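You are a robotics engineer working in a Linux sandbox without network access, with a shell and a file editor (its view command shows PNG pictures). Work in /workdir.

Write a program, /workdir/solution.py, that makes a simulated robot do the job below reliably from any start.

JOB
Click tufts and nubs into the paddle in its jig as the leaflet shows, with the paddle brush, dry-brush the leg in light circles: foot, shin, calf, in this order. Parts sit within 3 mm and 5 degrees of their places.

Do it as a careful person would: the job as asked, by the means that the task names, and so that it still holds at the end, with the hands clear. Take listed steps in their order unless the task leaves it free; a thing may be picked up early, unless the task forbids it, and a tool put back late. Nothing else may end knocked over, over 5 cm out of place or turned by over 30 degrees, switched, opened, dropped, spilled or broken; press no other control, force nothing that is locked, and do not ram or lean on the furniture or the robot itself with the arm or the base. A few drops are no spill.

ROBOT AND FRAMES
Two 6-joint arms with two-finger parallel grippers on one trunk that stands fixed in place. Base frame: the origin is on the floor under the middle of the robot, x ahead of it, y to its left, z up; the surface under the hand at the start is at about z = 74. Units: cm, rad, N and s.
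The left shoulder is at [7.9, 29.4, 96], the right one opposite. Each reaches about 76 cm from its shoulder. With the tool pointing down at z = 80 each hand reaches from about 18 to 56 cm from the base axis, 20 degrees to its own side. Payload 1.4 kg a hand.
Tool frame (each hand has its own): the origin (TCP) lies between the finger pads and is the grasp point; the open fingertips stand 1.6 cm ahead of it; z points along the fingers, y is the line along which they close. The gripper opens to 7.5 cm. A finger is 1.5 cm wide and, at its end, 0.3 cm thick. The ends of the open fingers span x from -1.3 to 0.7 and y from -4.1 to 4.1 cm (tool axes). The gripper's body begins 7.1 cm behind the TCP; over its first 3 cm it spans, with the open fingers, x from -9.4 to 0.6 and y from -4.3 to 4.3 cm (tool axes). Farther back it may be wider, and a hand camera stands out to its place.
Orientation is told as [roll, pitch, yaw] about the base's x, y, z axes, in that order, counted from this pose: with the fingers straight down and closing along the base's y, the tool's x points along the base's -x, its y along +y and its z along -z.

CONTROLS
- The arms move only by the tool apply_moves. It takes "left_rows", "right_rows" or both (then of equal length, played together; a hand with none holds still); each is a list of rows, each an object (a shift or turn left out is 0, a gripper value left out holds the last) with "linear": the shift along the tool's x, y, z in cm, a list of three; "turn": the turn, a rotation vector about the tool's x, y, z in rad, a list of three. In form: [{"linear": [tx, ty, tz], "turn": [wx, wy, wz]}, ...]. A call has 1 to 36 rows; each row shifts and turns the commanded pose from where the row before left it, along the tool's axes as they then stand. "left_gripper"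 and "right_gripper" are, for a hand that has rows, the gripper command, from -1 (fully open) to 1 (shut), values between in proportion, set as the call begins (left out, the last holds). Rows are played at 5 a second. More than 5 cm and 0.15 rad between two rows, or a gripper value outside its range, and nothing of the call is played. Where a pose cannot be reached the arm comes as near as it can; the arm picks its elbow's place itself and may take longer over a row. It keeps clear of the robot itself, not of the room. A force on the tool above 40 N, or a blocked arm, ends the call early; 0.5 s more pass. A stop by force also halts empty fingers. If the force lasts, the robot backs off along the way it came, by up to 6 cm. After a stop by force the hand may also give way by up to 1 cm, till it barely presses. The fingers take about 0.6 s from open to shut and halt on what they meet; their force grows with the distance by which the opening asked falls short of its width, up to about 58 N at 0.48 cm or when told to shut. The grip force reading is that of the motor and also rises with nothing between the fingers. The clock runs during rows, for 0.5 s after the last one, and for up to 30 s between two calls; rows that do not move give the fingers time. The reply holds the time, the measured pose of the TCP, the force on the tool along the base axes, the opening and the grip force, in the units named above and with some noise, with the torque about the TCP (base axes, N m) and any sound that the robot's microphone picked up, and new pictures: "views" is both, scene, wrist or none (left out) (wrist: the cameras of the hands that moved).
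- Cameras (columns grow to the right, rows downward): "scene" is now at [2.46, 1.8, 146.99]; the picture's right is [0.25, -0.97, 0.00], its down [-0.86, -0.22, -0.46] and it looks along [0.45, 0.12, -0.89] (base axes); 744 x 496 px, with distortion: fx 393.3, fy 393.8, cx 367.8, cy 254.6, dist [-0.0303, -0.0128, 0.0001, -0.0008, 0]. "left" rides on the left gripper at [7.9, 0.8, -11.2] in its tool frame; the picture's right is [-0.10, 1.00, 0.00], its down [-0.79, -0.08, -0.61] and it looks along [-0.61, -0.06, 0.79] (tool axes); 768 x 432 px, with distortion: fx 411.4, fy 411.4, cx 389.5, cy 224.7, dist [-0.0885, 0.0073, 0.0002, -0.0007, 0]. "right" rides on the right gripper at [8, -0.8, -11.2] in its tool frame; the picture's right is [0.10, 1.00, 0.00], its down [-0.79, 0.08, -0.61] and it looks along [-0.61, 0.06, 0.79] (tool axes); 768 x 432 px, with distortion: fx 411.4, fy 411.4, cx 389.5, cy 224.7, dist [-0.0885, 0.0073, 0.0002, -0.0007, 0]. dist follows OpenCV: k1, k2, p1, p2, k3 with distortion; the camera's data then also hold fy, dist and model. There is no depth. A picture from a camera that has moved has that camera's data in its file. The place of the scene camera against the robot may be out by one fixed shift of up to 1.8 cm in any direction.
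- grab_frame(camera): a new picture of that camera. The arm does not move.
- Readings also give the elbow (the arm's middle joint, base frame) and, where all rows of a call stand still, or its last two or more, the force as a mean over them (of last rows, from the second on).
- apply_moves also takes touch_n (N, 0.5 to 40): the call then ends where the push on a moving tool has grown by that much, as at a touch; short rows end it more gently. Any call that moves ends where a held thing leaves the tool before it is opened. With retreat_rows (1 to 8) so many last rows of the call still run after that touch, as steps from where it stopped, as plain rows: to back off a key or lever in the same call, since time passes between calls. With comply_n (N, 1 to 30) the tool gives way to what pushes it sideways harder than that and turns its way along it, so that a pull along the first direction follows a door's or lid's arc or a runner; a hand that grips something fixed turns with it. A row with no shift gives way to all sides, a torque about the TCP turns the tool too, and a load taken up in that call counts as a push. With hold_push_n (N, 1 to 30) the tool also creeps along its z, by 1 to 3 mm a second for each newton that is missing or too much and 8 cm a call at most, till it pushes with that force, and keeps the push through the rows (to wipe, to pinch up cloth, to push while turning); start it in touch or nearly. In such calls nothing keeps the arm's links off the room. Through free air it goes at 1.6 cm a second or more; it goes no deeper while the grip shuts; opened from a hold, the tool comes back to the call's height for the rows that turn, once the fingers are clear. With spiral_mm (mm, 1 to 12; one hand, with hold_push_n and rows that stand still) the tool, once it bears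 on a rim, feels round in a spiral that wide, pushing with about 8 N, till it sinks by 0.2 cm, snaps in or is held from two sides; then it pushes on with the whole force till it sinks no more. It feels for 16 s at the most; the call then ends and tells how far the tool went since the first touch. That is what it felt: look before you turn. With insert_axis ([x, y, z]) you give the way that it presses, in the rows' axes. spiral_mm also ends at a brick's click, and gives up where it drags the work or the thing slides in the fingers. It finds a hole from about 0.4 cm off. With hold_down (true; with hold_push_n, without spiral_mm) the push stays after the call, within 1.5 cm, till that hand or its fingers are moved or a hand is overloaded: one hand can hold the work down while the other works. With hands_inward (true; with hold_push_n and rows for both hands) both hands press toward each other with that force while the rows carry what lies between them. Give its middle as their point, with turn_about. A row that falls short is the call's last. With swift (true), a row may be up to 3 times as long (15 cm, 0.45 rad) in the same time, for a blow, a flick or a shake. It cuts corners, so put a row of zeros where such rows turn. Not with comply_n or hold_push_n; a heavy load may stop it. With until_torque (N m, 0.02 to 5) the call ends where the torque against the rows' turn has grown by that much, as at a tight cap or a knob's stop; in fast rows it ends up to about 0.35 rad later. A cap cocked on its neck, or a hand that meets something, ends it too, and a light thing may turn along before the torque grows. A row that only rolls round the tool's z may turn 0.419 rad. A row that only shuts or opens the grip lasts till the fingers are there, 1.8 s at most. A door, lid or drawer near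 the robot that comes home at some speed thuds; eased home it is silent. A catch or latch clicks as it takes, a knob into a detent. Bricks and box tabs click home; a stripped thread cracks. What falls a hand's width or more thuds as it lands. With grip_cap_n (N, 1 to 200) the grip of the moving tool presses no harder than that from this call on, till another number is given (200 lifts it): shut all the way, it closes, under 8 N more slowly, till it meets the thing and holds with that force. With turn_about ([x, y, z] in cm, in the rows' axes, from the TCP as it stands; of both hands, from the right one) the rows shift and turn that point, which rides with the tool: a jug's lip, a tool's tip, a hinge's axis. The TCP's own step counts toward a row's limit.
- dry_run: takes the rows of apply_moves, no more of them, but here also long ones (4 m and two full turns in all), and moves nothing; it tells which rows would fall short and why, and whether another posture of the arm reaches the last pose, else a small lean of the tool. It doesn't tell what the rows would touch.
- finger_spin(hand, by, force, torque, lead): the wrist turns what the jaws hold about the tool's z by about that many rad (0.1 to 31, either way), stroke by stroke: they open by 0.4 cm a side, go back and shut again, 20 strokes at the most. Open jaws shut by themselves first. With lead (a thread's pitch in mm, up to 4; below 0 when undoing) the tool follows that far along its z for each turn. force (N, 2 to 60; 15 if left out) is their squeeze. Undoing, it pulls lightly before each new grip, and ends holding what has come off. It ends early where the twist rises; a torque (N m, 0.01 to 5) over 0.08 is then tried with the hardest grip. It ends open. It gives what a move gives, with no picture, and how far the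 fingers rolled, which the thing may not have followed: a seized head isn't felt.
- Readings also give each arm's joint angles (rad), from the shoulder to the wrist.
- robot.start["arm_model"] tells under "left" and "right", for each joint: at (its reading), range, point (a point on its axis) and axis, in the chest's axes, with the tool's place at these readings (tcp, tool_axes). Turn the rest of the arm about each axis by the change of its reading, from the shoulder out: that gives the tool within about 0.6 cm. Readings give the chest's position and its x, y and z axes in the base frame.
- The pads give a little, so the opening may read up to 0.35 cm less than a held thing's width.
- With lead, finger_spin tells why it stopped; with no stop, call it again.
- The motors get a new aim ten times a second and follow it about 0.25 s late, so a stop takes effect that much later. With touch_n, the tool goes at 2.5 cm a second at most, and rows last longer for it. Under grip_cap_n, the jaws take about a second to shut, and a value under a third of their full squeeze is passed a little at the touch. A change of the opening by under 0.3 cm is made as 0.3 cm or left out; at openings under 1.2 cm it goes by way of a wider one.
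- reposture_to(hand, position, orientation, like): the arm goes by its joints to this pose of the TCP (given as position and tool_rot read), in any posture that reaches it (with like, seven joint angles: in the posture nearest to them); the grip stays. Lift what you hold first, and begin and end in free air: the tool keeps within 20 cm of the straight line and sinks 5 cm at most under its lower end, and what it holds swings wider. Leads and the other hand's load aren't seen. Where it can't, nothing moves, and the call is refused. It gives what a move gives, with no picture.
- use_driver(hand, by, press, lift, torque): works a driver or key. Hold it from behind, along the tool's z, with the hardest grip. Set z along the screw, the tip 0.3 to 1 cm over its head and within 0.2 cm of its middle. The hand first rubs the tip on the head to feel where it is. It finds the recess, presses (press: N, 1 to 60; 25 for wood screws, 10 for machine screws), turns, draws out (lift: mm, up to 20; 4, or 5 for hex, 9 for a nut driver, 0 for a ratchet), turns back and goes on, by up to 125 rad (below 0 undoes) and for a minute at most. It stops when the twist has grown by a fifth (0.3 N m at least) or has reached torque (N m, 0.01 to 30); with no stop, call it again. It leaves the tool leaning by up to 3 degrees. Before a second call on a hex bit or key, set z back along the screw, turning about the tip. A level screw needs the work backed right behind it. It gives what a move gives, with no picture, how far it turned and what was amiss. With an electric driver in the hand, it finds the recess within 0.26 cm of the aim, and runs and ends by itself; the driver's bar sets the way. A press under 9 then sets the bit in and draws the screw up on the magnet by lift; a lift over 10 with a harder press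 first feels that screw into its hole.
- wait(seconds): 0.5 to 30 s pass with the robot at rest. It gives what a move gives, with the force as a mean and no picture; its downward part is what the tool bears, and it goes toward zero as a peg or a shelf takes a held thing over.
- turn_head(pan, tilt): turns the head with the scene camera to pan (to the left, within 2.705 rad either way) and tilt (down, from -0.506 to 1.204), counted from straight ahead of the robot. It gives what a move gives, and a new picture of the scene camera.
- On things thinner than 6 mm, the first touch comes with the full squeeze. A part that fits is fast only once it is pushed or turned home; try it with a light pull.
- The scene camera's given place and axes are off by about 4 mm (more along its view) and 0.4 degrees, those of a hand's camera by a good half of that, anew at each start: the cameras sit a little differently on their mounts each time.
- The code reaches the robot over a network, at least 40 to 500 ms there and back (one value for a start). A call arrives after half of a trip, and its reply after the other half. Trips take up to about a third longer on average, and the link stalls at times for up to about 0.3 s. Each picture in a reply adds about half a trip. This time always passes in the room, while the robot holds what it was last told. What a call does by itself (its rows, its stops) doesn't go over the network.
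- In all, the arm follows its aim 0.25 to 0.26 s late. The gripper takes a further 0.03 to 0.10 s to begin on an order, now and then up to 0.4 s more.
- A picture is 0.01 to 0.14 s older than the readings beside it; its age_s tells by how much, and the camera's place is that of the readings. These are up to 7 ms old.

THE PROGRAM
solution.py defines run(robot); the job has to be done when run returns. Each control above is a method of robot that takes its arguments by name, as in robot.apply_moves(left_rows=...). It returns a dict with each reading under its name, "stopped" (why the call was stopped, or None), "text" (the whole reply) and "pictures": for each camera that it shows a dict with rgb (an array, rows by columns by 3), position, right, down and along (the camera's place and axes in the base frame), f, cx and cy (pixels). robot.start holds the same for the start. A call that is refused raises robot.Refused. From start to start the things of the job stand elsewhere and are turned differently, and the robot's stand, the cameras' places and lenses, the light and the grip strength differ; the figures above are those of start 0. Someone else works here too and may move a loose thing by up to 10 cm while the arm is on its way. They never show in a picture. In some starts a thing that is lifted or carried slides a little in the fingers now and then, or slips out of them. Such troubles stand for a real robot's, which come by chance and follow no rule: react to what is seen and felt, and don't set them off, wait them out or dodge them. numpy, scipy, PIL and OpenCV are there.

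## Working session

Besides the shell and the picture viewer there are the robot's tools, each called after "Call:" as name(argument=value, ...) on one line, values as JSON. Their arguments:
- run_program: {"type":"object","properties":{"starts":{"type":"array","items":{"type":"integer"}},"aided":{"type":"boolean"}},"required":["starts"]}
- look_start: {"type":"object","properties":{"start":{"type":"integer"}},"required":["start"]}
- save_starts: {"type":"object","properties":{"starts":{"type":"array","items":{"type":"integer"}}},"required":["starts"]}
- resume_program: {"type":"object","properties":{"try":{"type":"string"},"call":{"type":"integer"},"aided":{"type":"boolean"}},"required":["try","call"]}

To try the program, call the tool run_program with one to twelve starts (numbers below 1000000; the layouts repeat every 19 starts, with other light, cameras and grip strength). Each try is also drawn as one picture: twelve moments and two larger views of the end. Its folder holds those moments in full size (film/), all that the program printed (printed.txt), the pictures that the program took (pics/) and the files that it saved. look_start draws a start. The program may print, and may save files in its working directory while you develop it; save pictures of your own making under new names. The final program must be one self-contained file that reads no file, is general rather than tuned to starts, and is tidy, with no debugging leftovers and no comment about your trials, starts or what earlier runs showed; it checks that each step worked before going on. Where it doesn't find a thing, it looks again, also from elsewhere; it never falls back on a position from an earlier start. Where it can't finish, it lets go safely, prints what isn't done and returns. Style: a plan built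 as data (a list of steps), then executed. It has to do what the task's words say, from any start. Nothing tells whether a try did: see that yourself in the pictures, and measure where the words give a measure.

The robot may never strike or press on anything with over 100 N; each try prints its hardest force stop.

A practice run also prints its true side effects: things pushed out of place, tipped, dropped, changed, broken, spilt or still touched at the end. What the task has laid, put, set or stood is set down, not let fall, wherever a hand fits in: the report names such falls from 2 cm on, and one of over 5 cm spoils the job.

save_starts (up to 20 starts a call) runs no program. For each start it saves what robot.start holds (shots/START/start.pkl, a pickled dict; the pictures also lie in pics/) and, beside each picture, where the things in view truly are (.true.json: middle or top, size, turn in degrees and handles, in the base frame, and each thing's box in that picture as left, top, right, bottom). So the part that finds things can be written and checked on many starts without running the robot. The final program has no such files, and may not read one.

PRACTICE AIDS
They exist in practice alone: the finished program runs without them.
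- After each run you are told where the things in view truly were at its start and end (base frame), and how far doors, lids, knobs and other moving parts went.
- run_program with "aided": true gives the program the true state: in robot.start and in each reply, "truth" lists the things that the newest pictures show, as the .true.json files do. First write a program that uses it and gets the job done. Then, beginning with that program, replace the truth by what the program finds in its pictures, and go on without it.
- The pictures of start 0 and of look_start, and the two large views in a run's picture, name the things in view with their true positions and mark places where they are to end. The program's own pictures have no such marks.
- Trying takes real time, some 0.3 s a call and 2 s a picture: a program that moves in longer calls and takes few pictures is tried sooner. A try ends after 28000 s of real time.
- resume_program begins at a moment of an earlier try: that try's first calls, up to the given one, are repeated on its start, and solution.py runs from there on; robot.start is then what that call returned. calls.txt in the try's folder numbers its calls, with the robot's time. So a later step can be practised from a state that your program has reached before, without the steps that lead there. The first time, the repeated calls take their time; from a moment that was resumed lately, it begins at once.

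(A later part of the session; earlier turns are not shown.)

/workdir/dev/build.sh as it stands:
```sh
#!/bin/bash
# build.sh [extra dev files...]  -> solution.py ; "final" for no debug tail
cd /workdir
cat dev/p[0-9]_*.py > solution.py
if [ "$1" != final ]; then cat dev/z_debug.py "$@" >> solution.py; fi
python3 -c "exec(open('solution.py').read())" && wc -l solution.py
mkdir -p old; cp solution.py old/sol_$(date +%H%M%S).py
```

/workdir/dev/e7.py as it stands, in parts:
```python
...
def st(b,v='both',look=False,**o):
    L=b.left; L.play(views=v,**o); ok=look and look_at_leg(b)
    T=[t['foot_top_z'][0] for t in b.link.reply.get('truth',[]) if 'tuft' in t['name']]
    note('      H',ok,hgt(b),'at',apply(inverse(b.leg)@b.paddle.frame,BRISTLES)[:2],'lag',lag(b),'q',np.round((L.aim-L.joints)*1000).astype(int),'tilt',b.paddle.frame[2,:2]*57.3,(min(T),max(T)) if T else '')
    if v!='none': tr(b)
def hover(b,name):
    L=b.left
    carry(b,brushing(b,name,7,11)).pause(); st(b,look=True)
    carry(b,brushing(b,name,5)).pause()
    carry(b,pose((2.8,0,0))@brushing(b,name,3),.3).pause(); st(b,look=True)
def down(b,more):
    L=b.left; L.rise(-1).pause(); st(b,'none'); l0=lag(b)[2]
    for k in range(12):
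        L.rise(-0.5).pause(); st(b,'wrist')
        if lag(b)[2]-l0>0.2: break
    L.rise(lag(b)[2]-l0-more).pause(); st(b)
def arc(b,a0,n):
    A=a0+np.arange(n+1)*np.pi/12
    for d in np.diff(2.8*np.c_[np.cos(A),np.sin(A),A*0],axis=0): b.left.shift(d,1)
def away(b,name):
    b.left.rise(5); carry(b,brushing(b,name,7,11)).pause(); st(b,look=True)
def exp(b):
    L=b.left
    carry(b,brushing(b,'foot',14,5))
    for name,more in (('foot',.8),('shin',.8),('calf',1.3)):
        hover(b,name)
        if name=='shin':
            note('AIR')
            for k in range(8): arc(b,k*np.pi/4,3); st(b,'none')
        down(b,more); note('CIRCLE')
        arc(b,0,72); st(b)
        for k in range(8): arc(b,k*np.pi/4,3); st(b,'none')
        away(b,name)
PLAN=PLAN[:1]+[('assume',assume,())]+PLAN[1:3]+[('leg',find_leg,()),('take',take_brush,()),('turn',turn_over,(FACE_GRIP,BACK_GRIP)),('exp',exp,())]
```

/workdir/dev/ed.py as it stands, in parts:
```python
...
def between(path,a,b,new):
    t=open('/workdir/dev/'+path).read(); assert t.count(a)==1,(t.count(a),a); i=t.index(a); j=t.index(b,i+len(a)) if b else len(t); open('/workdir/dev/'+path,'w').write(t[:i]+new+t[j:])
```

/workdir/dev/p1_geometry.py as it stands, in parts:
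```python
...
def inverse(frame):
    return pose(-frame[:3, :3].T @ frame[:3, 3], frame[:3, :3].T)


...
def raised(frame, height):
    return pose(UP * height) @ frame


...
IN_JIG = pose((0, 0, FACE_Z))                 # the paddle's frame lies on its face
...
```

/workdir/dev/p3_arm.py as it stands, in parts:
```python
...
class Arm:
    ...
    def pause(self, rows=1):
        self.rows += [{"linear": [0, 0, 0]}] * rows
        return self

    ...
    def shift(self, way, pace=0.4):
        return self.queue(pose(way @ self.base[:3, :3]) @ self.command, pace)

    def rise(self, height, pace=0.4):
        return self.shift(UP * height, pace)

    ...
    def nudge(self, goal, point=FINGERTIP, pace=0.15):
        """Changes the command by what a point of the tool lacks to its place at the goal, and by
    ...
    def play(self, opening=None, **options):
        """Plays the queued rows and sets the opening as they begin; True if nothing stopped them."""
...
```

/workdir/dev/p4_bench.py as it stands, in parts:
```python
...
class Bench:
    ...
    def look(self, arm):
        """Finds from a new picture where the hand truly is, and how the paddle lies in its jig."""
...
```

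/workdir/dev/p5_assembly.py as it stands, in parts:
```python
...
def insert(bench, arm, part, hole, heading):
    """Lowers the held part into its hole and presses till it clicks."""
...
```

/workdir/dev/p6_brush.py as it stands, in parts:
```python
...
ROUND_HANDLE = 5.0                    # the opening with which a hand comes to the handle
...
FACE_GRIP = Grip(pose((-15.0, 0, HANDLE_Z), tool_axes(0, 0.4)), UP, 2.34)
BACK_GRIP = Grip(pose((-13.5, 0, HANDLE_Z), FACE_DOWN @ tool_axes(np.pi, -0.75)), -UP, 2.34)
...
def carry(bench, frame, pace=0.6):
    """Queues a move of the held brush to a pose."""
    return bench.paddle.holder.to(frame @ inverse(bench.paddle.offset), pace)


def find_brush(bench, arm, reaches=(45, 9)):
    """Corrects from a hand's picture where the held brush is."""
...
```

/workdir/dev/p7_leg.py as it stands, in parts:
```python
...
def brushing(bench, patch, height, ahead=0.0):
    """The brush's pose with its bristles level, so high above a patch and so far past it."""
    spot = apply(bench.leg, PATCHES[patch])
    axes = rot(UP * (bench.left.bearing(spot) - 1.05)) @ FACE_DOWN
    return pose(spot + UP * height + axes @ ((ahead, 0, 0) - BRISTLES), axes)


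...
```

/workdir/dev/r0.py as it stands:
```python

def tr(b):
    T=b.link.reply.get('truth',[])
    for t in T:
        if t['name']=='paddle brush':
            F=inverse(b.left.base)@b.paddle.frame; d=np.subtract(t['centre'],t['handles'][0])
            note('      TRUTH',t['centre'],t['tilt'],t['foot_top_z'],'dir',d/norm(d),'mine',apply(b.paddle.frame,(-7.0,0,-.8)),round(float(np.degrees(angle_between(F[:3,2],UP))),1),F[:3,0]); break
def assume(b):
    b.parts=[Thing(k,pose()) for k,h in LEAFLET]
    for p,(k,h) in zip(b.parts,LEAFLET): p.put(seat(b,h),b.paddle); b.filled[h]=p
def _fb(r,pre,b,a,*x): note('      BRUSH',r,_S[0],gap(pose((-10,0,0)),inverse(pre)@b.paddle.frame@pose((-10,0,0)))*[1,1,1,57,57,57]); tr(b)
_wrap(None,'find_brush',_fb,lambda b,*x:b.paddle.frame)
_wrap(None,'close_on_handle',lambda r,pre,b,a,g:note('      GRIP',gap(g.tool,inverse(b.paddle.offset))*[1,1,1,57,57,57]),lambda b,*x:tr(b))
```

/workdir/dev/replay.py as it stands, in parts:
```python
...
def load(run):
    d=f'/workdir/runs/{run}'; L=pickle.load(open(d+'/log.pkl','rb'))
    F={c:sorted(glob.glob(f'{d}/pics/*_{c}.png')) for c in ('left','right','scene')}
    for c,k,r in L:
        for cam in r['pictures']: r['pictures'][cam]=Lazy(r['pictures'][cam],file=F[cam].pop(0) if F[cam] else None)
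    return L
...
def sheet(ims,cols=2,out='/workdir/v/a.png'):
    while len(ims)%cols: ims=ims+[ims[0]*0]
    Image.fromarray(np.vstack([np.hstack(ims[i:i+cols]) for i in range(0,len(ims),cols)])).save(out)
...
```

Call:
resume_program(try="009_start34", call=181, aided=true)

```text
start 34: the program ran to its end; ended at 662 s after 98 calls; force stops 0; side effects: none; picture: runs/013_start34/film.png
truly, at the start (base frame, cm): massage nub middle [37.0, -7.2, 77.2], turned -90.0 degrees; massage nub middle [44.5, -12.7, 77.2], turned -90.0 degrees; massage nub middle [52.0, 3.8, 77.2], turned -90.0 degrees; pale bristle tuft middle [37.0, 3.8, 77.5], turned -90.0 degrees; dark bristle tuft middle [44.5, -1.7, 77.5], turned -90.0 degrees; pale bristle tuft middle [52.0, -12.7, 77.5], turned -90.0 degrees; dark bristle tuft middle [37.0, -12.7, 77.5], turned -90.0 degrees; pale bristle tuft middle [44.5, -7.2, 77.5], turned -90.0 degrees; dark bristle tuft middle [52.0, -7.2, 77.5], turned -90.0 degrees; pale bristle tuft middle [52.0, -1.7, 77.5], turned -90.0 degrees; dark bristle tuft middle [37.0, -1.7, 77.5], turned -90.0 degrees; pale bristle tuft middle [44.5, 3.8, 77.5], turned -90.0 degrees; paddle brush middle [44.3, 15.3, 77.4], turned -90.0 degrees; practice leg middle [44.5, 44.3, 77.3], turned -90.0 degrees; purple face cloth middle [35.3, -36.5, 76.8], its own corners [[37.5, -25.3, 74.3], [41.1, -37.0, 74.5], [31.8, -48.0, 74.3], [41.6, -34.8, 78.6]], 21% lying open; brush work board middle [44.5, 23.8, 75.7], turned -90.0 degrees
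truly, at the end (base frame, cm): pale bristle tuft middle [48.8, 48.5, 87.6], turned 37.0 degrees; dark bristle tuft middle [55.0, 45.5, 87.2], turned 47.0 degrees; pale bristle tuft middle [52.7, 45.8, 87.3], turned 35.0 degrees; dark bristle tuft middle [50.5, 46.8, 87.4], turned 41.0 degrees; pale bristle tuft middle [50.3, 51.6, 87.6], turned 16.0 degrees; paddle brush middle [46.3, 51.5, 89.5], turned 65.0 degrees; practice leg middle [44.5, 44.3, 77.3], turned -90.0 degrees; purple face cloth middle [35.3, -36.5, 76.8], its own corners [[37.5, -25.3, 74.3], [41.1, -37.0, 74.5], [31.8, -48.0, 74.3], [41.6, -34.8, 78.6]], 21% lying open; rose soap pack middle [32.5, -59.5, 75.4], turned -87.0 degrees; hair oil box middle [41.5, -60.5, 75.7], turned -94.0 degrees; foot cream pot middle [32.0, -70.8, 75.9], turned -80.0 degrees; shipping label middle [54.0, -63.5, 81.5], turned -90.0 degrees; clay mask tin middle [41.5, -71.5, 75.4], turned -105.0 degrees; brush work board middle [44.5, 23.8, 75.7], turned -90.0 degrees; blue sleep shorts middle [60.7, -39.4, 77.2], its own corners (two of the hem, then the upper outer ends) [[65.6, -43.4, 74.1], [63.6, -32.4, 74.1], [65.9, -30.7, 76.6], [69.9, -43.7, 74.5]], the middle of its top edge [61.5, -30.9, 78.5], 19% lying open; label feeder middle [56.6, -63.5, 77.7], turned -90.0 degrees
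Done.
```

```bash
cd /workdir; awk '/#26 /,0' runs/013_start34/notes.txt | grep -v "miss" | cut -c1-200 | sed 's/  */ /g; s/ p[0-9]* t[0-9.]*//; s/ open 2.3[0-9]//; s/H False/H/' | tr '\n' ' ' | sed 's/ #/\n#/g'
```

```text
#26 L7 open 5.05 F[-3.0, 1.9, -3.0]   BRUSH True 0.76 [0.01 -0.01 0.35 0.25 0.98 0.28]  TRUTH [39.8, 7.6, 97.8] 103 [84.1, 111.5] dir [-0.33 -0.09 -0.94] mine [-11.33 -7.95 97.78] 103.7 [-0.36 -0.08 -0.93] 
#27 L5 open 5.03 F[-4.5, 2.6, -2.0]   BRUSH 0.31 [-0.00 0.00 0.00 0.00 0.00 0.00]  TRUTH [39.9, 7.5, 97.8] 103 [84.1, 111.5] dir [-0.35 -0.09 -0.93] mine [-11.33 -7.95 97.78] 103.7 [-0.36 -0.08 -0.93] 
#28 L2 open 5.05 F[-4.1, 0.3, -2.2]   BRUSH 0.32 [-0.00 0.00 0.00 0.00 0.00 0.00]  TRUTH [39.9, 7.5, 97.8] 103 [84.1, 111.5] dir [-0.35 -0.09 -0.93] mine [-11.33 -7.95 97.78] 103.7 [-0.36 -0.08 -0.93]  TRUTH [39.9, 7.5, 97.8] 103 [84.1, 111.5] dir [-0.35 -0.09 -0.93] mine [-11.33 -7.95 97.78] 103.7 [-0.36 -0.08 -0.93] 
#29 L2 F[2.1, -1.1, 3.4]  
#30 R1 open 5.00 F[-0.6, -0.4, -0.7]   GRIP [-0.11 0.21 -0.09 -0.69 0.06 0.12] 
#31 R7 open 5.00 F[1.5, 1.8, 0.2]  
#32 R14 open 5.00 F[-2.3, 1.0, -1.1]  == exp 
#33 L36 F[0.4, 0.1, 0.5]  
#34 L1 F[-0.4, -0.2, 0.0]   fix [-0.05 -0.13 0.32] [0.79 -0.31 -0.00] tip [-9.28 15.14 88.62] sup 0.99  H True 6.37 at [4.42 -25.14] lag [-0.42 0.33 -0.88] q [ -2 11 8 -28 -46 11] tilt [-3.20 -0.59] (85.2, 85.8)  TRUTH [45.1, 25.5, 89.5] 176 [87.6, 91.3] dir [0.48 -0.87 -0.07] mine [-6.46 10.30 89.35] 176.7 [0.47 -0.88 -0.06] 
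#35 L10 F[-2.1, -1.8, -0.5]   fix [-0.07 0.00 -0.07] [-0.01 -0.75 -0.00] tip [-12.04 24.92 84.40] sup 1.0  H True 2.55 at [1.77 -15.61] lag [-0.40 0.13 -0.49] q [ -2 13 1 -8 -33 2] tilt [-1.43 -0.46] (81.6, 82.0)  TRUTH [42.5, 35.3, 85.5] 177 [84.1, 87.0] dir [0.48 -0.88 -0.05] mine [-9.21 20.11 85.31] 178.5 [0.47 -0.88 -0.03] 
#36 L2 F[0.1, 0.0, 0.9]   H 1.51 at [1.73 -15.64] lag [-0.44 0.10 -0.55] q [ -2 9 3 -11 -32 3] tilt [-1.33 -0.24] (80.6, 80.9) 
#37 L2 F[0.4, -0.7, 0.9]   H 1.09 at [1.69 -15.56] lag [-0.48 0.19 -0.47] q [ 1 11 2 -15 -33 3] tilt [-1.33 -0.16] (80.2, 80.5)  TRUTH [42.5, 35.3, 84.0] 177 [82.6, 85.4] dir [0.49 -0.87 -0.05] mine [-9.28 20.17 83.83] 178.7 [0.48 -0.88 -0.02] 
#38 L2 F[-0.4, -0.4, 0.5]   H 0.57 at [1.69 -15.60] lag [-0.47 0.15 -0.48] q [ -1 13 1 -13 -34 2] tilt [-1.44 -0.25] (79.7, 80.0)  TRUTH [42.5, 35.3, 83.5] 177 [82.1, 85.0] dir [0.49 -0.87 -0.05] mine [-9.27 20.12 83.33] 178.5 [0.47 -0.88 -0.03] 
#39 L2 F[-1.0, 0.7, 0.9]   H 0.17 at [1.69 -15.57] lag [-0.47 0.18 -0.39] q [ 0 14 2 -17 -33 2] tilt [-1.33 -0.16] (79.2, 79.5)  TRUTH [42.5, 35.3, 83.1] 177 [81.7, 84.5] dir [0.49 -0.87 -0.05] mine [-9.28 20.16 82.91] 178.7 [0.48 -0.88 -0.02] 
#40 L2 F[-0.7, 0.1, 0.6]   H -0.02 at [1.75 -15.70] lag [-0.44 0.04 -0.08] q [ -1 18 1 -22 -26 2] tilt [-0.94 -0.14] (79.1, 79.4)  TRUTH [42.5, 35.2, 82.9] 178 [81.6, 84.2] dir [0.49 -0.87 -0.03] mine [-9.25 20.04 82.67] 179.1 [0.48 -0.88 -0.02] 
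#41 L2 F[-1.5, -0.3, 2.5]   H -0.07 at [1.85 -15.83] lag [-0.36 -0.11 0.21] q [ -1 16 1 -25 -15 5] tilt [-0.31 -0.19] (79.1, 79.3)  TRUTH [42.6, 35.1, 82.8] 179 [81.6, 83.9] dir [0.48 -0.88 -0.02] mine [-9.17 19.94 82.54] 179.6 [0.48 -0.88 -0.01] CIRCLE 
#42 L36 F[0.1, 3.7, 0.2]  
#43 L36 F[-0.5, -3.1, 0.9]   H -0.14 at [2.17 -15.75] lag [-0.08 -0.06 0.18] q [-1 11 -3 -7 -4 -2] tilt [0.12 -0.58] (79.1, 79.2)  TRUTH [42.8, 34.9, 82.7] 179 [81.6, 83.7] dir [0.48 -0.88 -0.02] mine [-8.94 20.00 82.41] 179.4 [0.48 -0.87 0.00] 
#44 L3 F[-1.5, -3.3, 1.0]   H -0.14 at [1.47 -13.64] lag [0.03 0.23 -0.03] q [ 1 13 -6 5 -11 -11] tilt [-0.00 -0.74] (79.1, 79.3) 
#45 L3 F[2.2, 0.8, 1.0]   H -0.07 at [-0.40 -13.07] lag [0.08 0.13 -0.23] q [ -3 5 -4 7 -10 -16] tilt [0.51 -0.42] (79.2, 79.2) 
#46 L3 F[1.7, 2.5, 0.0]   H 0.2 at [-2.66 -14.22] lag [-0.27 -0.10 -0.20] q [ -2 3 1 -12 -17 -9] tilt [0.90 0.32] (79.4, 79.4) 
#47 L3 F[-0.4, 2.2, -0.2]   H 0.07 at [-3.75 -16.25] lag [-0.55 -0.15 -0.31] q [ -1 4 1 -15 -22 9] tilt [0.56 -0.20] (79.2, 79.3) 
#48 L3 F[-0.3, 2.6, 0.3]   H 0.04 at [-2.98 -18.24] lag [-0.56 -0.32 -0.08] q [ -2 2 4 -23 -14 18] tilt [0.58 -0.25] (79.1, 79.2) 
#49 L3 F[-2.1, -1.4, 1.3]   H -0.06 at [-1.07 -18.89] lag [-0.57 -0.32 0.15] q [ 0 13 -2 -24 -10 20] tilt [0.09 -0.56] (79.0, 79.2) 
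#50 L3 F[-3.1, -2.6, 0.7]   H -0.16 at [0.93 -17.93] lag [-0.50 -0.28 0.21] q [ 0 16 -6 -18 -9 17] tilt [-0.17 -0.80] (79.0, 79.2) 
#51 L3 F[-0.9, -3.4, 1.1]   H -0.14 at [2.18 -15.73] lag [-0.07 -0.03 0.20] q [-1 16 -8 -2 -6 -4] tilt [-0.05 -0.76] (79.1, 79.3) 
#52 L9 F[2.9, 2.4, -1.1]   fix [0.12 0.01 -0.09] [-0.04 0.79 -0.00] tip [-9.58 15.34 88.13] sup 0.99  H True 6.12 at [4.02 -25.05] lag [-0.40 0.03 -0.76] q [ -5 2 5 -20 -31 5] tilt [-2.10 1.30] (85.1, 85.5)  TRUTH [44.7, 25.7, 89.1] 177 [87.5, 90.7] dir [0.49 -0.87 -0.05] mine [-6.67 10.56 88.97] 177.5 [0.48 -0.88 -0.04] 
#53 L6 F[-0.8, -1.1, -0.6]   fix [-0.02 0.04 0.05] [-0.24 -0.14 0.00] tip [-11.07 26.39 88.44] sup 0.99  H True 6.47 at [5.85 -11.39] lag [-0.66 -0.24 -0.71] q [ -4 17 -1 -30 -39 12] tilt [-1.97 0.43] (85.5, 85.9)  TRUTH [44.7, 37.8, 89.5] 177 [88.0, 91.0] dir [0.76 -0.65 -0.05] mine [-6.80 22.80 89.30] 178.0 [0.74 -0.67 -0.03] 
#54 L10 F[-2.3, -3.2, 0.3]   fix [-0.02 0.04 0.04] [-0.37 -0.19 0.00] tip [-16.61 33.88 84.72] sup 0.81  H True 2.89 at [0.49 -3.69] lag [-0.59 -0.19 -0.29] q [ -1 20 -2 -18 -33 12] tilt [-1.35 0.18] (81.8, 82.2)  TRUTH [39.2, 45.3, 85.8] 177 [84.3, 87.2] dir [0.75 -0.66 -0.03] mine [-12.34 30.30 85.64] 178.6 [0.74 -0.67 -0.02] AIR 
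#55 L3 F[-1.0, -4.2, 0.1]   H 3.01 at [0.21 -1.19] lag [-0.09 0.42 -0.28] q [ -4 15 8 -2 -31 -12] tilt [-1.23 -0.05] (82.1, 82.4) 
#56 L3 F[-0.3, 0.6, 0.4]   H 3.28 at [-1.67 -0.61] lag [-0.12 0.30 -0.30] q [ -3 15 2 4 -25 -12] tilt [-0.47 -0.04] (82.4, 82.6) 
#57 L3 F[1.0, 2.2, -0.3]   H 3.56 at [-3.66 -1.69] lag [-0.25 0.12 -0.28] q [ -1 13 -2 0 -22 -7] tilt [0.25 0.16] (82.6, 82.7) 
#58 L3 F[1.2, 2.8, -0.4]   H 3.81 at [-4.65 -3.87] lag [-0.49 -0.06 -0.14] q [ 4 11 3 -19 -23 3] tilt [0.61 0.67] (82.9, 82.9) 
#59 L3 F[0.6, 3.8, -0.8]   H 3.4 at [-4.09 -6.00] lag [-0.67 -0.26 -0.37] q [ 1 11 5 -22 -31 16] tilt [-0.15 0.39] (82.4, 82.5) 
#60 L3 F[-0.6, -0.7, 0.1]   H 2.85 at [-2.27 -6.70] lag [-0.69 -0.27 -0.59] q [ -1 10 3 -20 -36 15] tilt [-1.01 0.54] (81.8, 82.0) 
#61 L3 F[-1.5, -3.4, -0.2]   H 2.6 at [-0.33 -5.52] lag [-0.61 -0.02 -0.57] q [ 1 16 -1 -12 -37 12] tilt [-1.65 0.04] (81.5, 81.9) 
#62 L3 F[-0.6, -3.1, -0.2]   H 2.55 at [0.74 -3.13] lag [-0.33 0.38 -0.56] q [ 0 15 2 0 -36 -4] tilt [-1.82 -0.14] (81.5, 81.9) 
#63 L2 F[0.1, -0.9, 0.6]   H 1.75 at [0.63 -3.41] lag [-0.44 0.11 -0.40] q [ -1 17 2 -15 -36 -4] tilt [-1.57 0.61] (80.7, 81.1) 
#64 L2 F[0.2, -1.7, -0.3]   H 1.26 at [0.63 -3.40] lag [-0.43 0.13 -0.39] q [ -2 16 7 -20 -38 -2] tilt [-1.68 0.65] (80.3, 80.6)  TRUTH [39.5, 45.5, 84.2] 177 [82.7, 85.7] dir [0.76 -0.65 -0.05] mine [-12.19 30.55 84.05] 178.2 [0.74 -0.67 -0.03] 
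#65 L2 F[-0.1, -0.7, -0.3]   H 0.77 at [0.58 -3.44] lag [-0.49 0.09 -0.39] q [ 0 18 2 -17 -36 0] tilt [-1.60 0.52] (79.7, 80.1)  TRUTH [39.4, 45.4, 83.7] 177 [82.2, 85.2] dir [0.75 -0.66 -0.05] mine [-12.26 30.51 83.55] 178.3 [0.74 -0.67 -0.03] 
#66 L2 F[-0.5, -2.9, -0.3]   H 0.24 at [0.57 -3.51] lag [-0.49 0.02 -0.42] q [ -2 19 1 -17 -38 -1] tilt [-1.66 0.60] (79.2, 79.6)  TRUTH [39.4, 45.4, 83.2] 177 [81.7, 84.7] dir [0.75 -0.66 -0.05] mine [-12.25 30.45 83.02] 178.2 [0.74 -0.67 -0.03] 
#67 L2 F[-0.3, 0.6, 2.1]   H -0.0 at [0.62 -3.47] lag [-0.46 0.04 -0.17] q [ 0 19 3 -25 -32 -1] tilt [-1.28 0.80] (79.0, 79.4)  TRUTH [39.4, 45.3, 82.9] 177 [81.5, 84.3] dir [0.75 -0.66 -0.05] mine [-12.23 30.49 82.73] 178.5 [0.75 -0.67 -0.02] 
#68 L2 F[-0.7, 0.3, 2.2]   H -0.04 at [0.92 -3.72] lag [-0.20 -0.26 0.37] q [ -4 22 -1 -26 -14 -2] tilt [-0.27 0.69] (79.1, 79.3)  TRUTH [39.6, 45.2, 82.8] 178 [81.6, 83.9] dir [0.76 -0.65 -0.02] mine [-11.99 30.27 82.56] 179.3 [0.75 -0.66 -0.00] CIRCLE 
#69 L36 F[0.1, 2.7, -0.7]  
#70 L36 F[0.3, -3.8, 1.2]   H -0.02 at [1.00 -3.51] lag [-0.12 -0.06 0.42] q [ -3 23 0 -17 -11 5] tilt [-0.30 -0.25] (79.1, 79.3)  TRUTH [39.7, 45.2, 82.8] 178 [81.6, 84.0] dir [0.75 -0.66 -0.02] mine [-11.93 30.44 82.59] 179.6 [0.75 -0.67 -0.01] 
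#71 L3 F[0.4, -4.1, 0.2]   H -0.04 at [0.38 -1.49] lag [0.02 0.07 0.25] q [ -3 23 -9 1 -10 -12] tilt [-0.06 -0.01] (79.1, 79.3) 
#72 L3 F[0.6, -1.6, 0.2]   H 0.0 at [-1.44 -0.52] lag [0.10 0.37 0.02] q [ -4 17 0 5 -15 -15] tilt [0.02 -0.26] (79.2, 79.3) 
#73 L3 F[1.3, 3.2, -0.5]   H 0.11 at [-3.29 -1.71] lag [0.12 0.08 -0.13] q [ -8 7 3 -1 -13 -19] tilt [0.72 0.55] (79.2, 79.3) 
#74 L3 F[-0.4, 2.5, 0.2]   H 0.17 at [-4.41 -3.83] lag [-0.24 -0.03 -0.18] q [ -2 5 7 -15 -19 -4] tilt [0.79 0.78] (79.2, 79.3) 
#75 L3 F[-1.5, 3.5, 0.4]   H 0.15 at [-3.92 -6.02] lag [-0.53 -0.31 -0.05] q [ 3 10 2 -26 -19 15] tilt [0.61 0.57] (79.2, 79.3) 
#76 L3 F[-1.0, 1.0, -0.3]   H 0.11 at [-2.09 -7.01] lag [-0.57 -0.64 0.22] q [ 2 12 -1 -33 -10 27] tilt [0.63 0.46] (79.2, 79.2) 
#77 L3 F[-1.5, -2.8, 0.6]   H 0.01 at [-0.21 -5.95] lag [-0.56 -0.51 0.37] q [ 3 19 -3 -32 -9 28] tilt [0.12 0.06] (79.1, 79.3) 
#78 L3 F[-0.5, -2.8, 0.7]   H -0.06 at [0.88 -3.61] lag [-0.26 -0.16 0.36] q [ 1 21 -5 -17 -8 6] tilt [-0.03 0.11] (79.1, 79.3) 
#79 L8 F[1.4, 3.8, -0.6]   fix [0.03 -0.06 -0.08] [0.36 0.16 0.00] tip [-11.40 26.42 88.23] sup 0.98  H True 6.29 at [5.49 -11.37] lag [-0.58 0.02 -0.66] q [ 5 -3 12 -34 -26 26] tilt [-1.80 0.28] (85.3, 85.7)  TRUTH [44.3, 37.9, 89.3] 177 [87.7, 90.8] dir [0.75 -0.66 -0.05] mine [-7.14 22.82 89.10] 178.2 [0.74 -0.68 -0.03] 
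#80 L6 F[0.4, 0.6, -1.4]   fix [0.08 0.05 0.23] [-0.27 0.47 -0.00] tip [-9.65 39.39 88.86] sup 0.99  H True 6.93 at [9.41 4.70] lag [-0.29 -0.25 -0.28] q [ -4 11 5 -25 -25 15] tilt [-1.78 0.23] (85.9, 86.2)  TRUTH [46.8, 52.0, 89.8] 178 [88.4, 91.1] dir [0.91 -0.42 -0.03] mine [-4.53 37.17 89.73] 178.2 [0.90 -0.43 -0.03] 
#81 L10 F[-0.7, -2.8, 0.1]   fix [-0.03 0.12 -0.06] [-1.30 -0.34 0.00] tip [-17.56 44.07 84.35] sup 0.9  H True 2.47 at [1.38 9.58] lag [-0.52 -0.28 -0.73] q [ -4 14 1 -20 -44 11] tilt [-1.59 1.19] (81.3, 81.6)  TRUTH [39.0, 56.7, 85.2] 177 [83.7, 86.7] dir [0.91 -0.42 -0.05] mine [-12.42 41.87 85.24] 178.0 [0.90 -0.43 -0.03] 
#82 L2 F[-0.8, -0.5, 0.4]   H 1.61 at [1.42 9.70] lag [-0.49 -0.16 -0.58] q [ -3 16 4 -22 -43 10] tilt [-1.53 1.10] (80.4, 80.8) 
#83 L2 F[-0.3, -0.1, 1.1]   H 1.05 at [1.41 9.71] lag [-0.50 -0.15 -0.64] q [ -3 14 4 -21 -43 11] tilt [-1.53 1.10] (79.9, 80.2)  TRUTH [39.1, 56.8, 83.8] 177 [82.3, 85.3] dir [0.91 -0.41 -0.05] mine [-12.41 41.99 83.82] 178.1 [0.90 -0.43 -0.03] 
#84 L2 F[0.0, 0.0, 0.2]   H 0.59 at [1.43 9.76] lag [-0.47 -0.10 -0.60] q [ -3 14 7 -23 -43 10] tilt [-1.53 1.10] (79.4, 79.8)  TRUTH [39.1, 56.8, 83.4] 177 [81.9, 84.9] dir [0.91 -0.41 -0.05] mine [-12.38 42.04 83.35] 178.1 [0.90 -0.43 -0.03] 
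#85 L2 F[-1.3, 1.1, 1.5]   H 0.31 at [1.45 9.68] lag [-0.46 -0.19 -0.38] q [ -3 18 3 -26 -39 10] tilt [-1.26 1.21] (79.2, 79.5)  TRUTH [39.1, 56.7, 83.1] 177 [81.6, 84.5] dir [0.91 -0.42 -0.03] mine [-12.38 41.97 83.04] 178.3 [0.90 -0.43 -0.02] 
#86 L2 F[-1.0, -0.5, 2.3]   H 0.19 at [1.67 9.66] lag [-0.28 -0.27 0.01] q [ -2 14 5 -28 -22 11] tilt [-0.29 1.28] (79.2, 79.4)  TRUTH [39.2, 56.6, 82.9] 178 [81.7, 84.1] dir [0.91 -0.42 -0.02] mine [-12.22 41.96 82.80] 178.7 [0.90 -0.43 -0.01] 
#87 L2 F[-1.3, -2.0, 2.7]   H 0.09 at [1.93 9.65] lag [-0.06 -0.35 0.63] q [ -3 17 4 -31 -3 9] tilt [0.77 1.28] (79.2, 79.2)  TRUTH [39.4, 56.6, 82.6] 179 [81.7, 83.6] dir [0.91 -0.42 -0.02] mine [-12.03 41.94 82.55] 178.5 [0.91 -0.42 0.01] CIRCLE 
#88 L36 F[0.2, 3.4, 0.7]  
#89 L36 F[-0.6, -2.9, 0.1]   H 0.09 at [2.00 9.79] lag [0.02 -0.22 0.67] q [ -3 19 3 -20 -3 13] tilt [0.70 0.41] (79.2, 79.3)  TRUTH [39.5, 56.6, 82.7] 179 [81.7, 83.6] dir [0.91 -0.42 0.00] mine [-11.96 42.05 82.57] 179.2 [0.90 -0.43 0.01] 
#90 L3 F[0.5, -4.7, 1.2]   H 0.08 at [1.27 12.05] lag [0.08 0.15 0.53] q [ -3 15 8 -17 -7 -6] tilt [0.68 1.07] (79.2, 79.2) 
#91 L3 F[0.1, -4.4, 2.1]   H 0.11 at [-0.58 12.84] lag [0.11 0.23 0.32] q [ -4 14 4 -7 -10 -13] tilt [0.84 1.07] (79.2, 79.2) 
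#92 L3 F[0.6, 4.2, 0.0]   H 0.26 at [-2.25 11.97] lag [0.30 0.23 0.24] q [ -7 3 13 -8 -3 -15] tilt [1.63 1.31] (79.2, 79.3) 
#93 L3 F[0.8, 4.0, -0.1]   H 0.31 at [-3.37 9.57] lag [-0.07 -0.13 0.14] q [ -2 5 9 -24 -10 -2] tilt [1.67 1.86] (79.2, 79.3) 
#94 L3 F[-1.6, 3.4, -0.2]   H 0.23 at [-2.87 7.55] lag [-0.36 -0.21 0.16] q [ 4 6 12 -32 -11 22] tilt [1.39 1.11] (79.2, 79.2) 
#95 L3 F[-1.5, 3.3, -0.6]   H 0.18 at [-0.88 6.68] lag [-0.24 -0.40 0.40] q [ 1 7 12 -37 -3 27] tilt [1.33 1.02] (79.2, 79.2) 
#96 L3 F[-1.3, -4.5, 2.0]   H 0.11 at [0.89 7.46] lag [-0.34 -0.54 0.57] q [ 3 16 3 -37 -2 30] tilt [0.98 0.88] (79.2, 79.2) 
#97 L3 F[-0.6, -3.3, 0.8]   H 0.07 at [1.85 9.41] lag [-0.15 -0.61 0.61] q [ -1 19 -6 -21 1 22] tilt [1.03 0.60] (79.2, 79.2) 
#98 L8 F[1.5, 4.0, 0.2]   fix [-0.00 -0.17 -0.10] [1.07 -0.00 0.00] tip [-10.28 38.89 88.48] sup 0.98  H True 6.57 at [8.71 4.23] lag [-0.50 -0.29 -0.32] q [ 2 8 7 -38 -20 19] tilt [-1.70 -0.44] (85.5, 85.9)  TRUTH [46.3, 51.5, 89.5] 177 [88.0, 90.9] dir [0.91 -0.42 -0.05] mine [-5.16 36.67 89.37] 178.2 [0.90 -0.43 -0.03] 
```

```bash
cd /workdir
python3 - <<'E'
import sys,glob; sys.path.insert(0,'dev'); from replay import *
import cv2
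L=load('013_start34')
ims=[cv2.resize(L[i][2]['pictures']['scene']['rgb'][120:340,0:330],None,fx=1.2,fy=1.2) for i in (34,43,52,70,89,98)]
ims+=[cv2.resize(L[i][2]['pictures']['left']['rgb'],(396,264)) for i in (34,53,80,52,79,98)]
sheet(ims,3)
E
```

```text
(no output)
```

View /workdir/v/a.png

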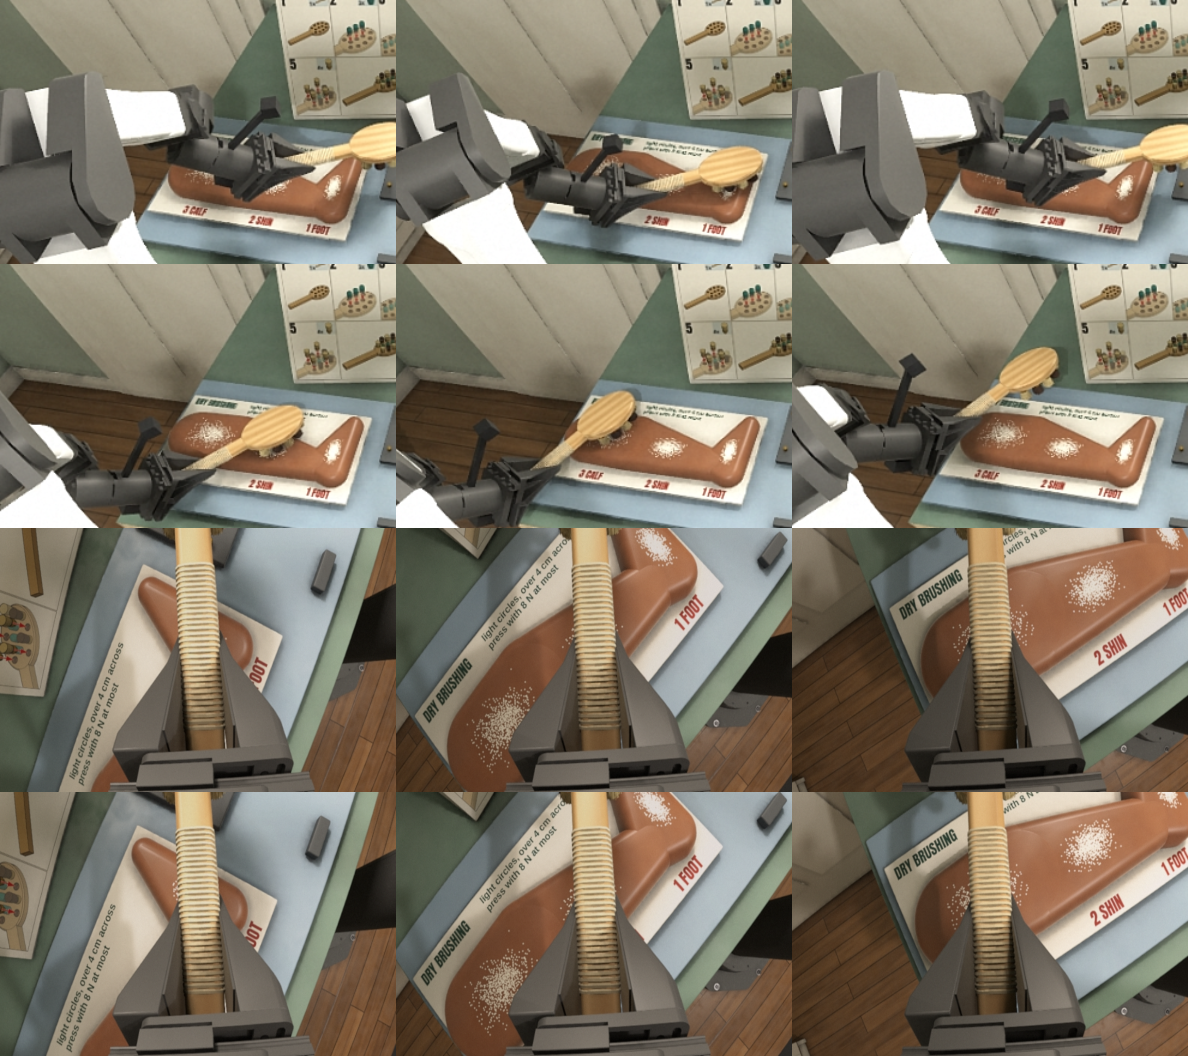

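```bash
cd /workdir && python3 - <<'E'
import sys; sys.path.insert(0,'dev'); from ed import *
between('e7.py','def exp(b)','PLAN=','''def circ(b,r,n,per,sign=1):
    b.left.shift(np.array([r-2.8,0,0]),.3)
    A=sign*np.arange(n*per+1)*2*np.pi/per
    for d in np.diff(r*np.c_[np.cos(A),np.sin(A),A*0],axis=0): b.left.shift(d,1)
    b.left.shift(np.array([2.8-r,0,0]),.3); st(b,'none')
def exp(b):
    L=b.left
    carry(b,brushing(b,'foot',14,5))
    hover(b,'foot'); down(b,2.0); circ(b,2.8,6,12); circ(b,3.6,2,18); circ(b,2.2,3,12,-1)
    for k in range(8): arc(b,k*np.pi/4,3); st(b,'none')
    away(b,'foot')
    hover(b,'shin'); down(b,2.0); circ(b,2.8,6,12); L.rise(-.8); circ(b,2.8,3,12);
    for k in range(8): arc(b,k*np.pi/4,3); st(b,'none')
    away(b,'shin')
def put_back(b):
    L=b.left
    for h in (10,4):
        carry(b,raised(IN_JIG,h)).pause().play(views='wrist'); b.look(L); find_brush(b,L,(12,6))
    for h in (2,1.5,-.1):
        L.nudge(raised(IN_JIG,h)@inverse(b.paddle.offset),b.paddle.offset[:3,3]).play(views='wrist'); b.look(L); find_brush(b,L,(6,))
    L.play(ROUND_HANDLE); L.rise(6).play(views='both'); tr(b)
''')
sub('e7.py',"('exp',exp,())]","('exp',exp,()),('turn',turn_over,(BACK_GRIP,FACE_GRIP)),('put',put_back,())]")
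E
dev/build.sh dev/r0.py dev/e7.py
cat > dev/o.sh <<'E'
#!/bin/bash
# o.sh RUN 'start regex' ['end regex']
awk "/$2/,/${3:-ZZZZ}/" /workdir/runs/$1/notes.txt | grep -v "miss" | cut -c1-240 | sed 's/  */ /g; s/ p[0-9]* t[0-9.]*//; s/ open 2.3[0-9]//; s/H False/H/' | tr '\n' ' ' | sed 's/ #/\n#/g; s/  */ /g'
E
chmod +x dev/o.sh
```

```text
1237 solution.py
```

Call:
resume_program(try="009_start34", call=181, aided=true)

```text
start 34: the program ran to its end; ended at 697 s after 104 calls; force stops 0; side effects: none; picture: runs/014_start34/film.png
truly, at the start (base frame, cm): massage nub middle [37.0, -7.2, 77.2], turned -90.0 degrees; massage nub middle [44.5, -12.7, 77.2], turned -90.0 degrees; massage nub middle [52.0, 3.8, 77.2], turned -90.0 degrees; pale bristle tuft middle [37.0, 3.8, 77.5], turned -90.0 degrees; dark bristle tuft middle [44.5, -1.7, 77.5], turned -90.0 degrees; pale bristle tuft middle [52.0, -12.7, 77.5], turned -90.0 degrees; dark bristle tuft middle [37.0, -12.7, 77.5], turned -90.0 degrees; pale bristle tuft middle [44.5, -7.2, 77.5], turned -90.0 degrees; dark bristle tuft middle [52.0, -7.2, 77.5], turned -90.0 degrees; pale bristle tuft middle [52.0, -1.7, 77.5], turned -90.0 degrees; dark bristle tuft middle [37.0, -1.7, 77.5], turned -90.0 degrees; pale bristle tuft middle [44.5, 3.8, 77.5], turned -90.0 degrees; paddle brush middle [44.3, 15.3, 77.4], turned -90.0 degrees; practice leg middle [44.5, 44.3, 77.3], turned -90.0 degrees; purple face cloth middle [35.3, -36.5, 76.8], its own corners [[37.5, -25.3, 74.3], [41.1, -37.0, 74.5], [31.8, -48.0, 74.3], [41.6, -34.8, 78.6]], 21% lying open; brush work board middle [44.5, 23.8, 75.7], turned -90.0 degrees
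truly, at the end (base frame, cm): massage nub middle [53.7, 15.1, 78.8], turned -56.0 degrees; massage nub middle [51.5, 15.1, 78.8], turned -52.0 degrees; massage nub middle [49.3, 15.1, 78.8], turned -64.0 degrees; pale bristle tuft middle [56.4, 15.1, 79.1], turned -65.0 degrees; dark bristle tuft middle [50.4, 12.6, 79.1], turned -71.0 degrees; pale bristle tuft middle [48.2, 16.8, 79.1], turned -62.0 degrees; dark bristle tuft middle [55.0, 16.9, 79.1], turned -72.0 degrees; pale bristle tuft middle [52.8, 17.6, 79.1], turned -60.0 degrees; dark bristle tuft middle [50.4, 17.6, 79.1], turned -66.0 degrees; pale bristle tuft middle [48.1, 13.4, 79.1], turned -41.0 degrees; dark bristle tuft middle [55.0, 13.3, 79.1], turned -21.0 degrees; pale bristle tuft middle [52.8, 12.6, 79.1], turned -48.0 degrees; paddle brush middle [44.5, 15.1, 77.4], turned -90.0 degrees; practice leg middle [44.5, 44.3, 77.3], turned -90.0 degrees; brush work board middle [44.5, 23.8, 75.7], turned -90.0 degrees; purple face cloth middle [35.3, -36.5, 76.8], its own corners [[37.5, -25.3, 74.3], [41.1, -37.0, 74.5], [31.8, -48.0, 74.3], [41.6, -34.8, 78.6]], 21% lying open
Done.
```

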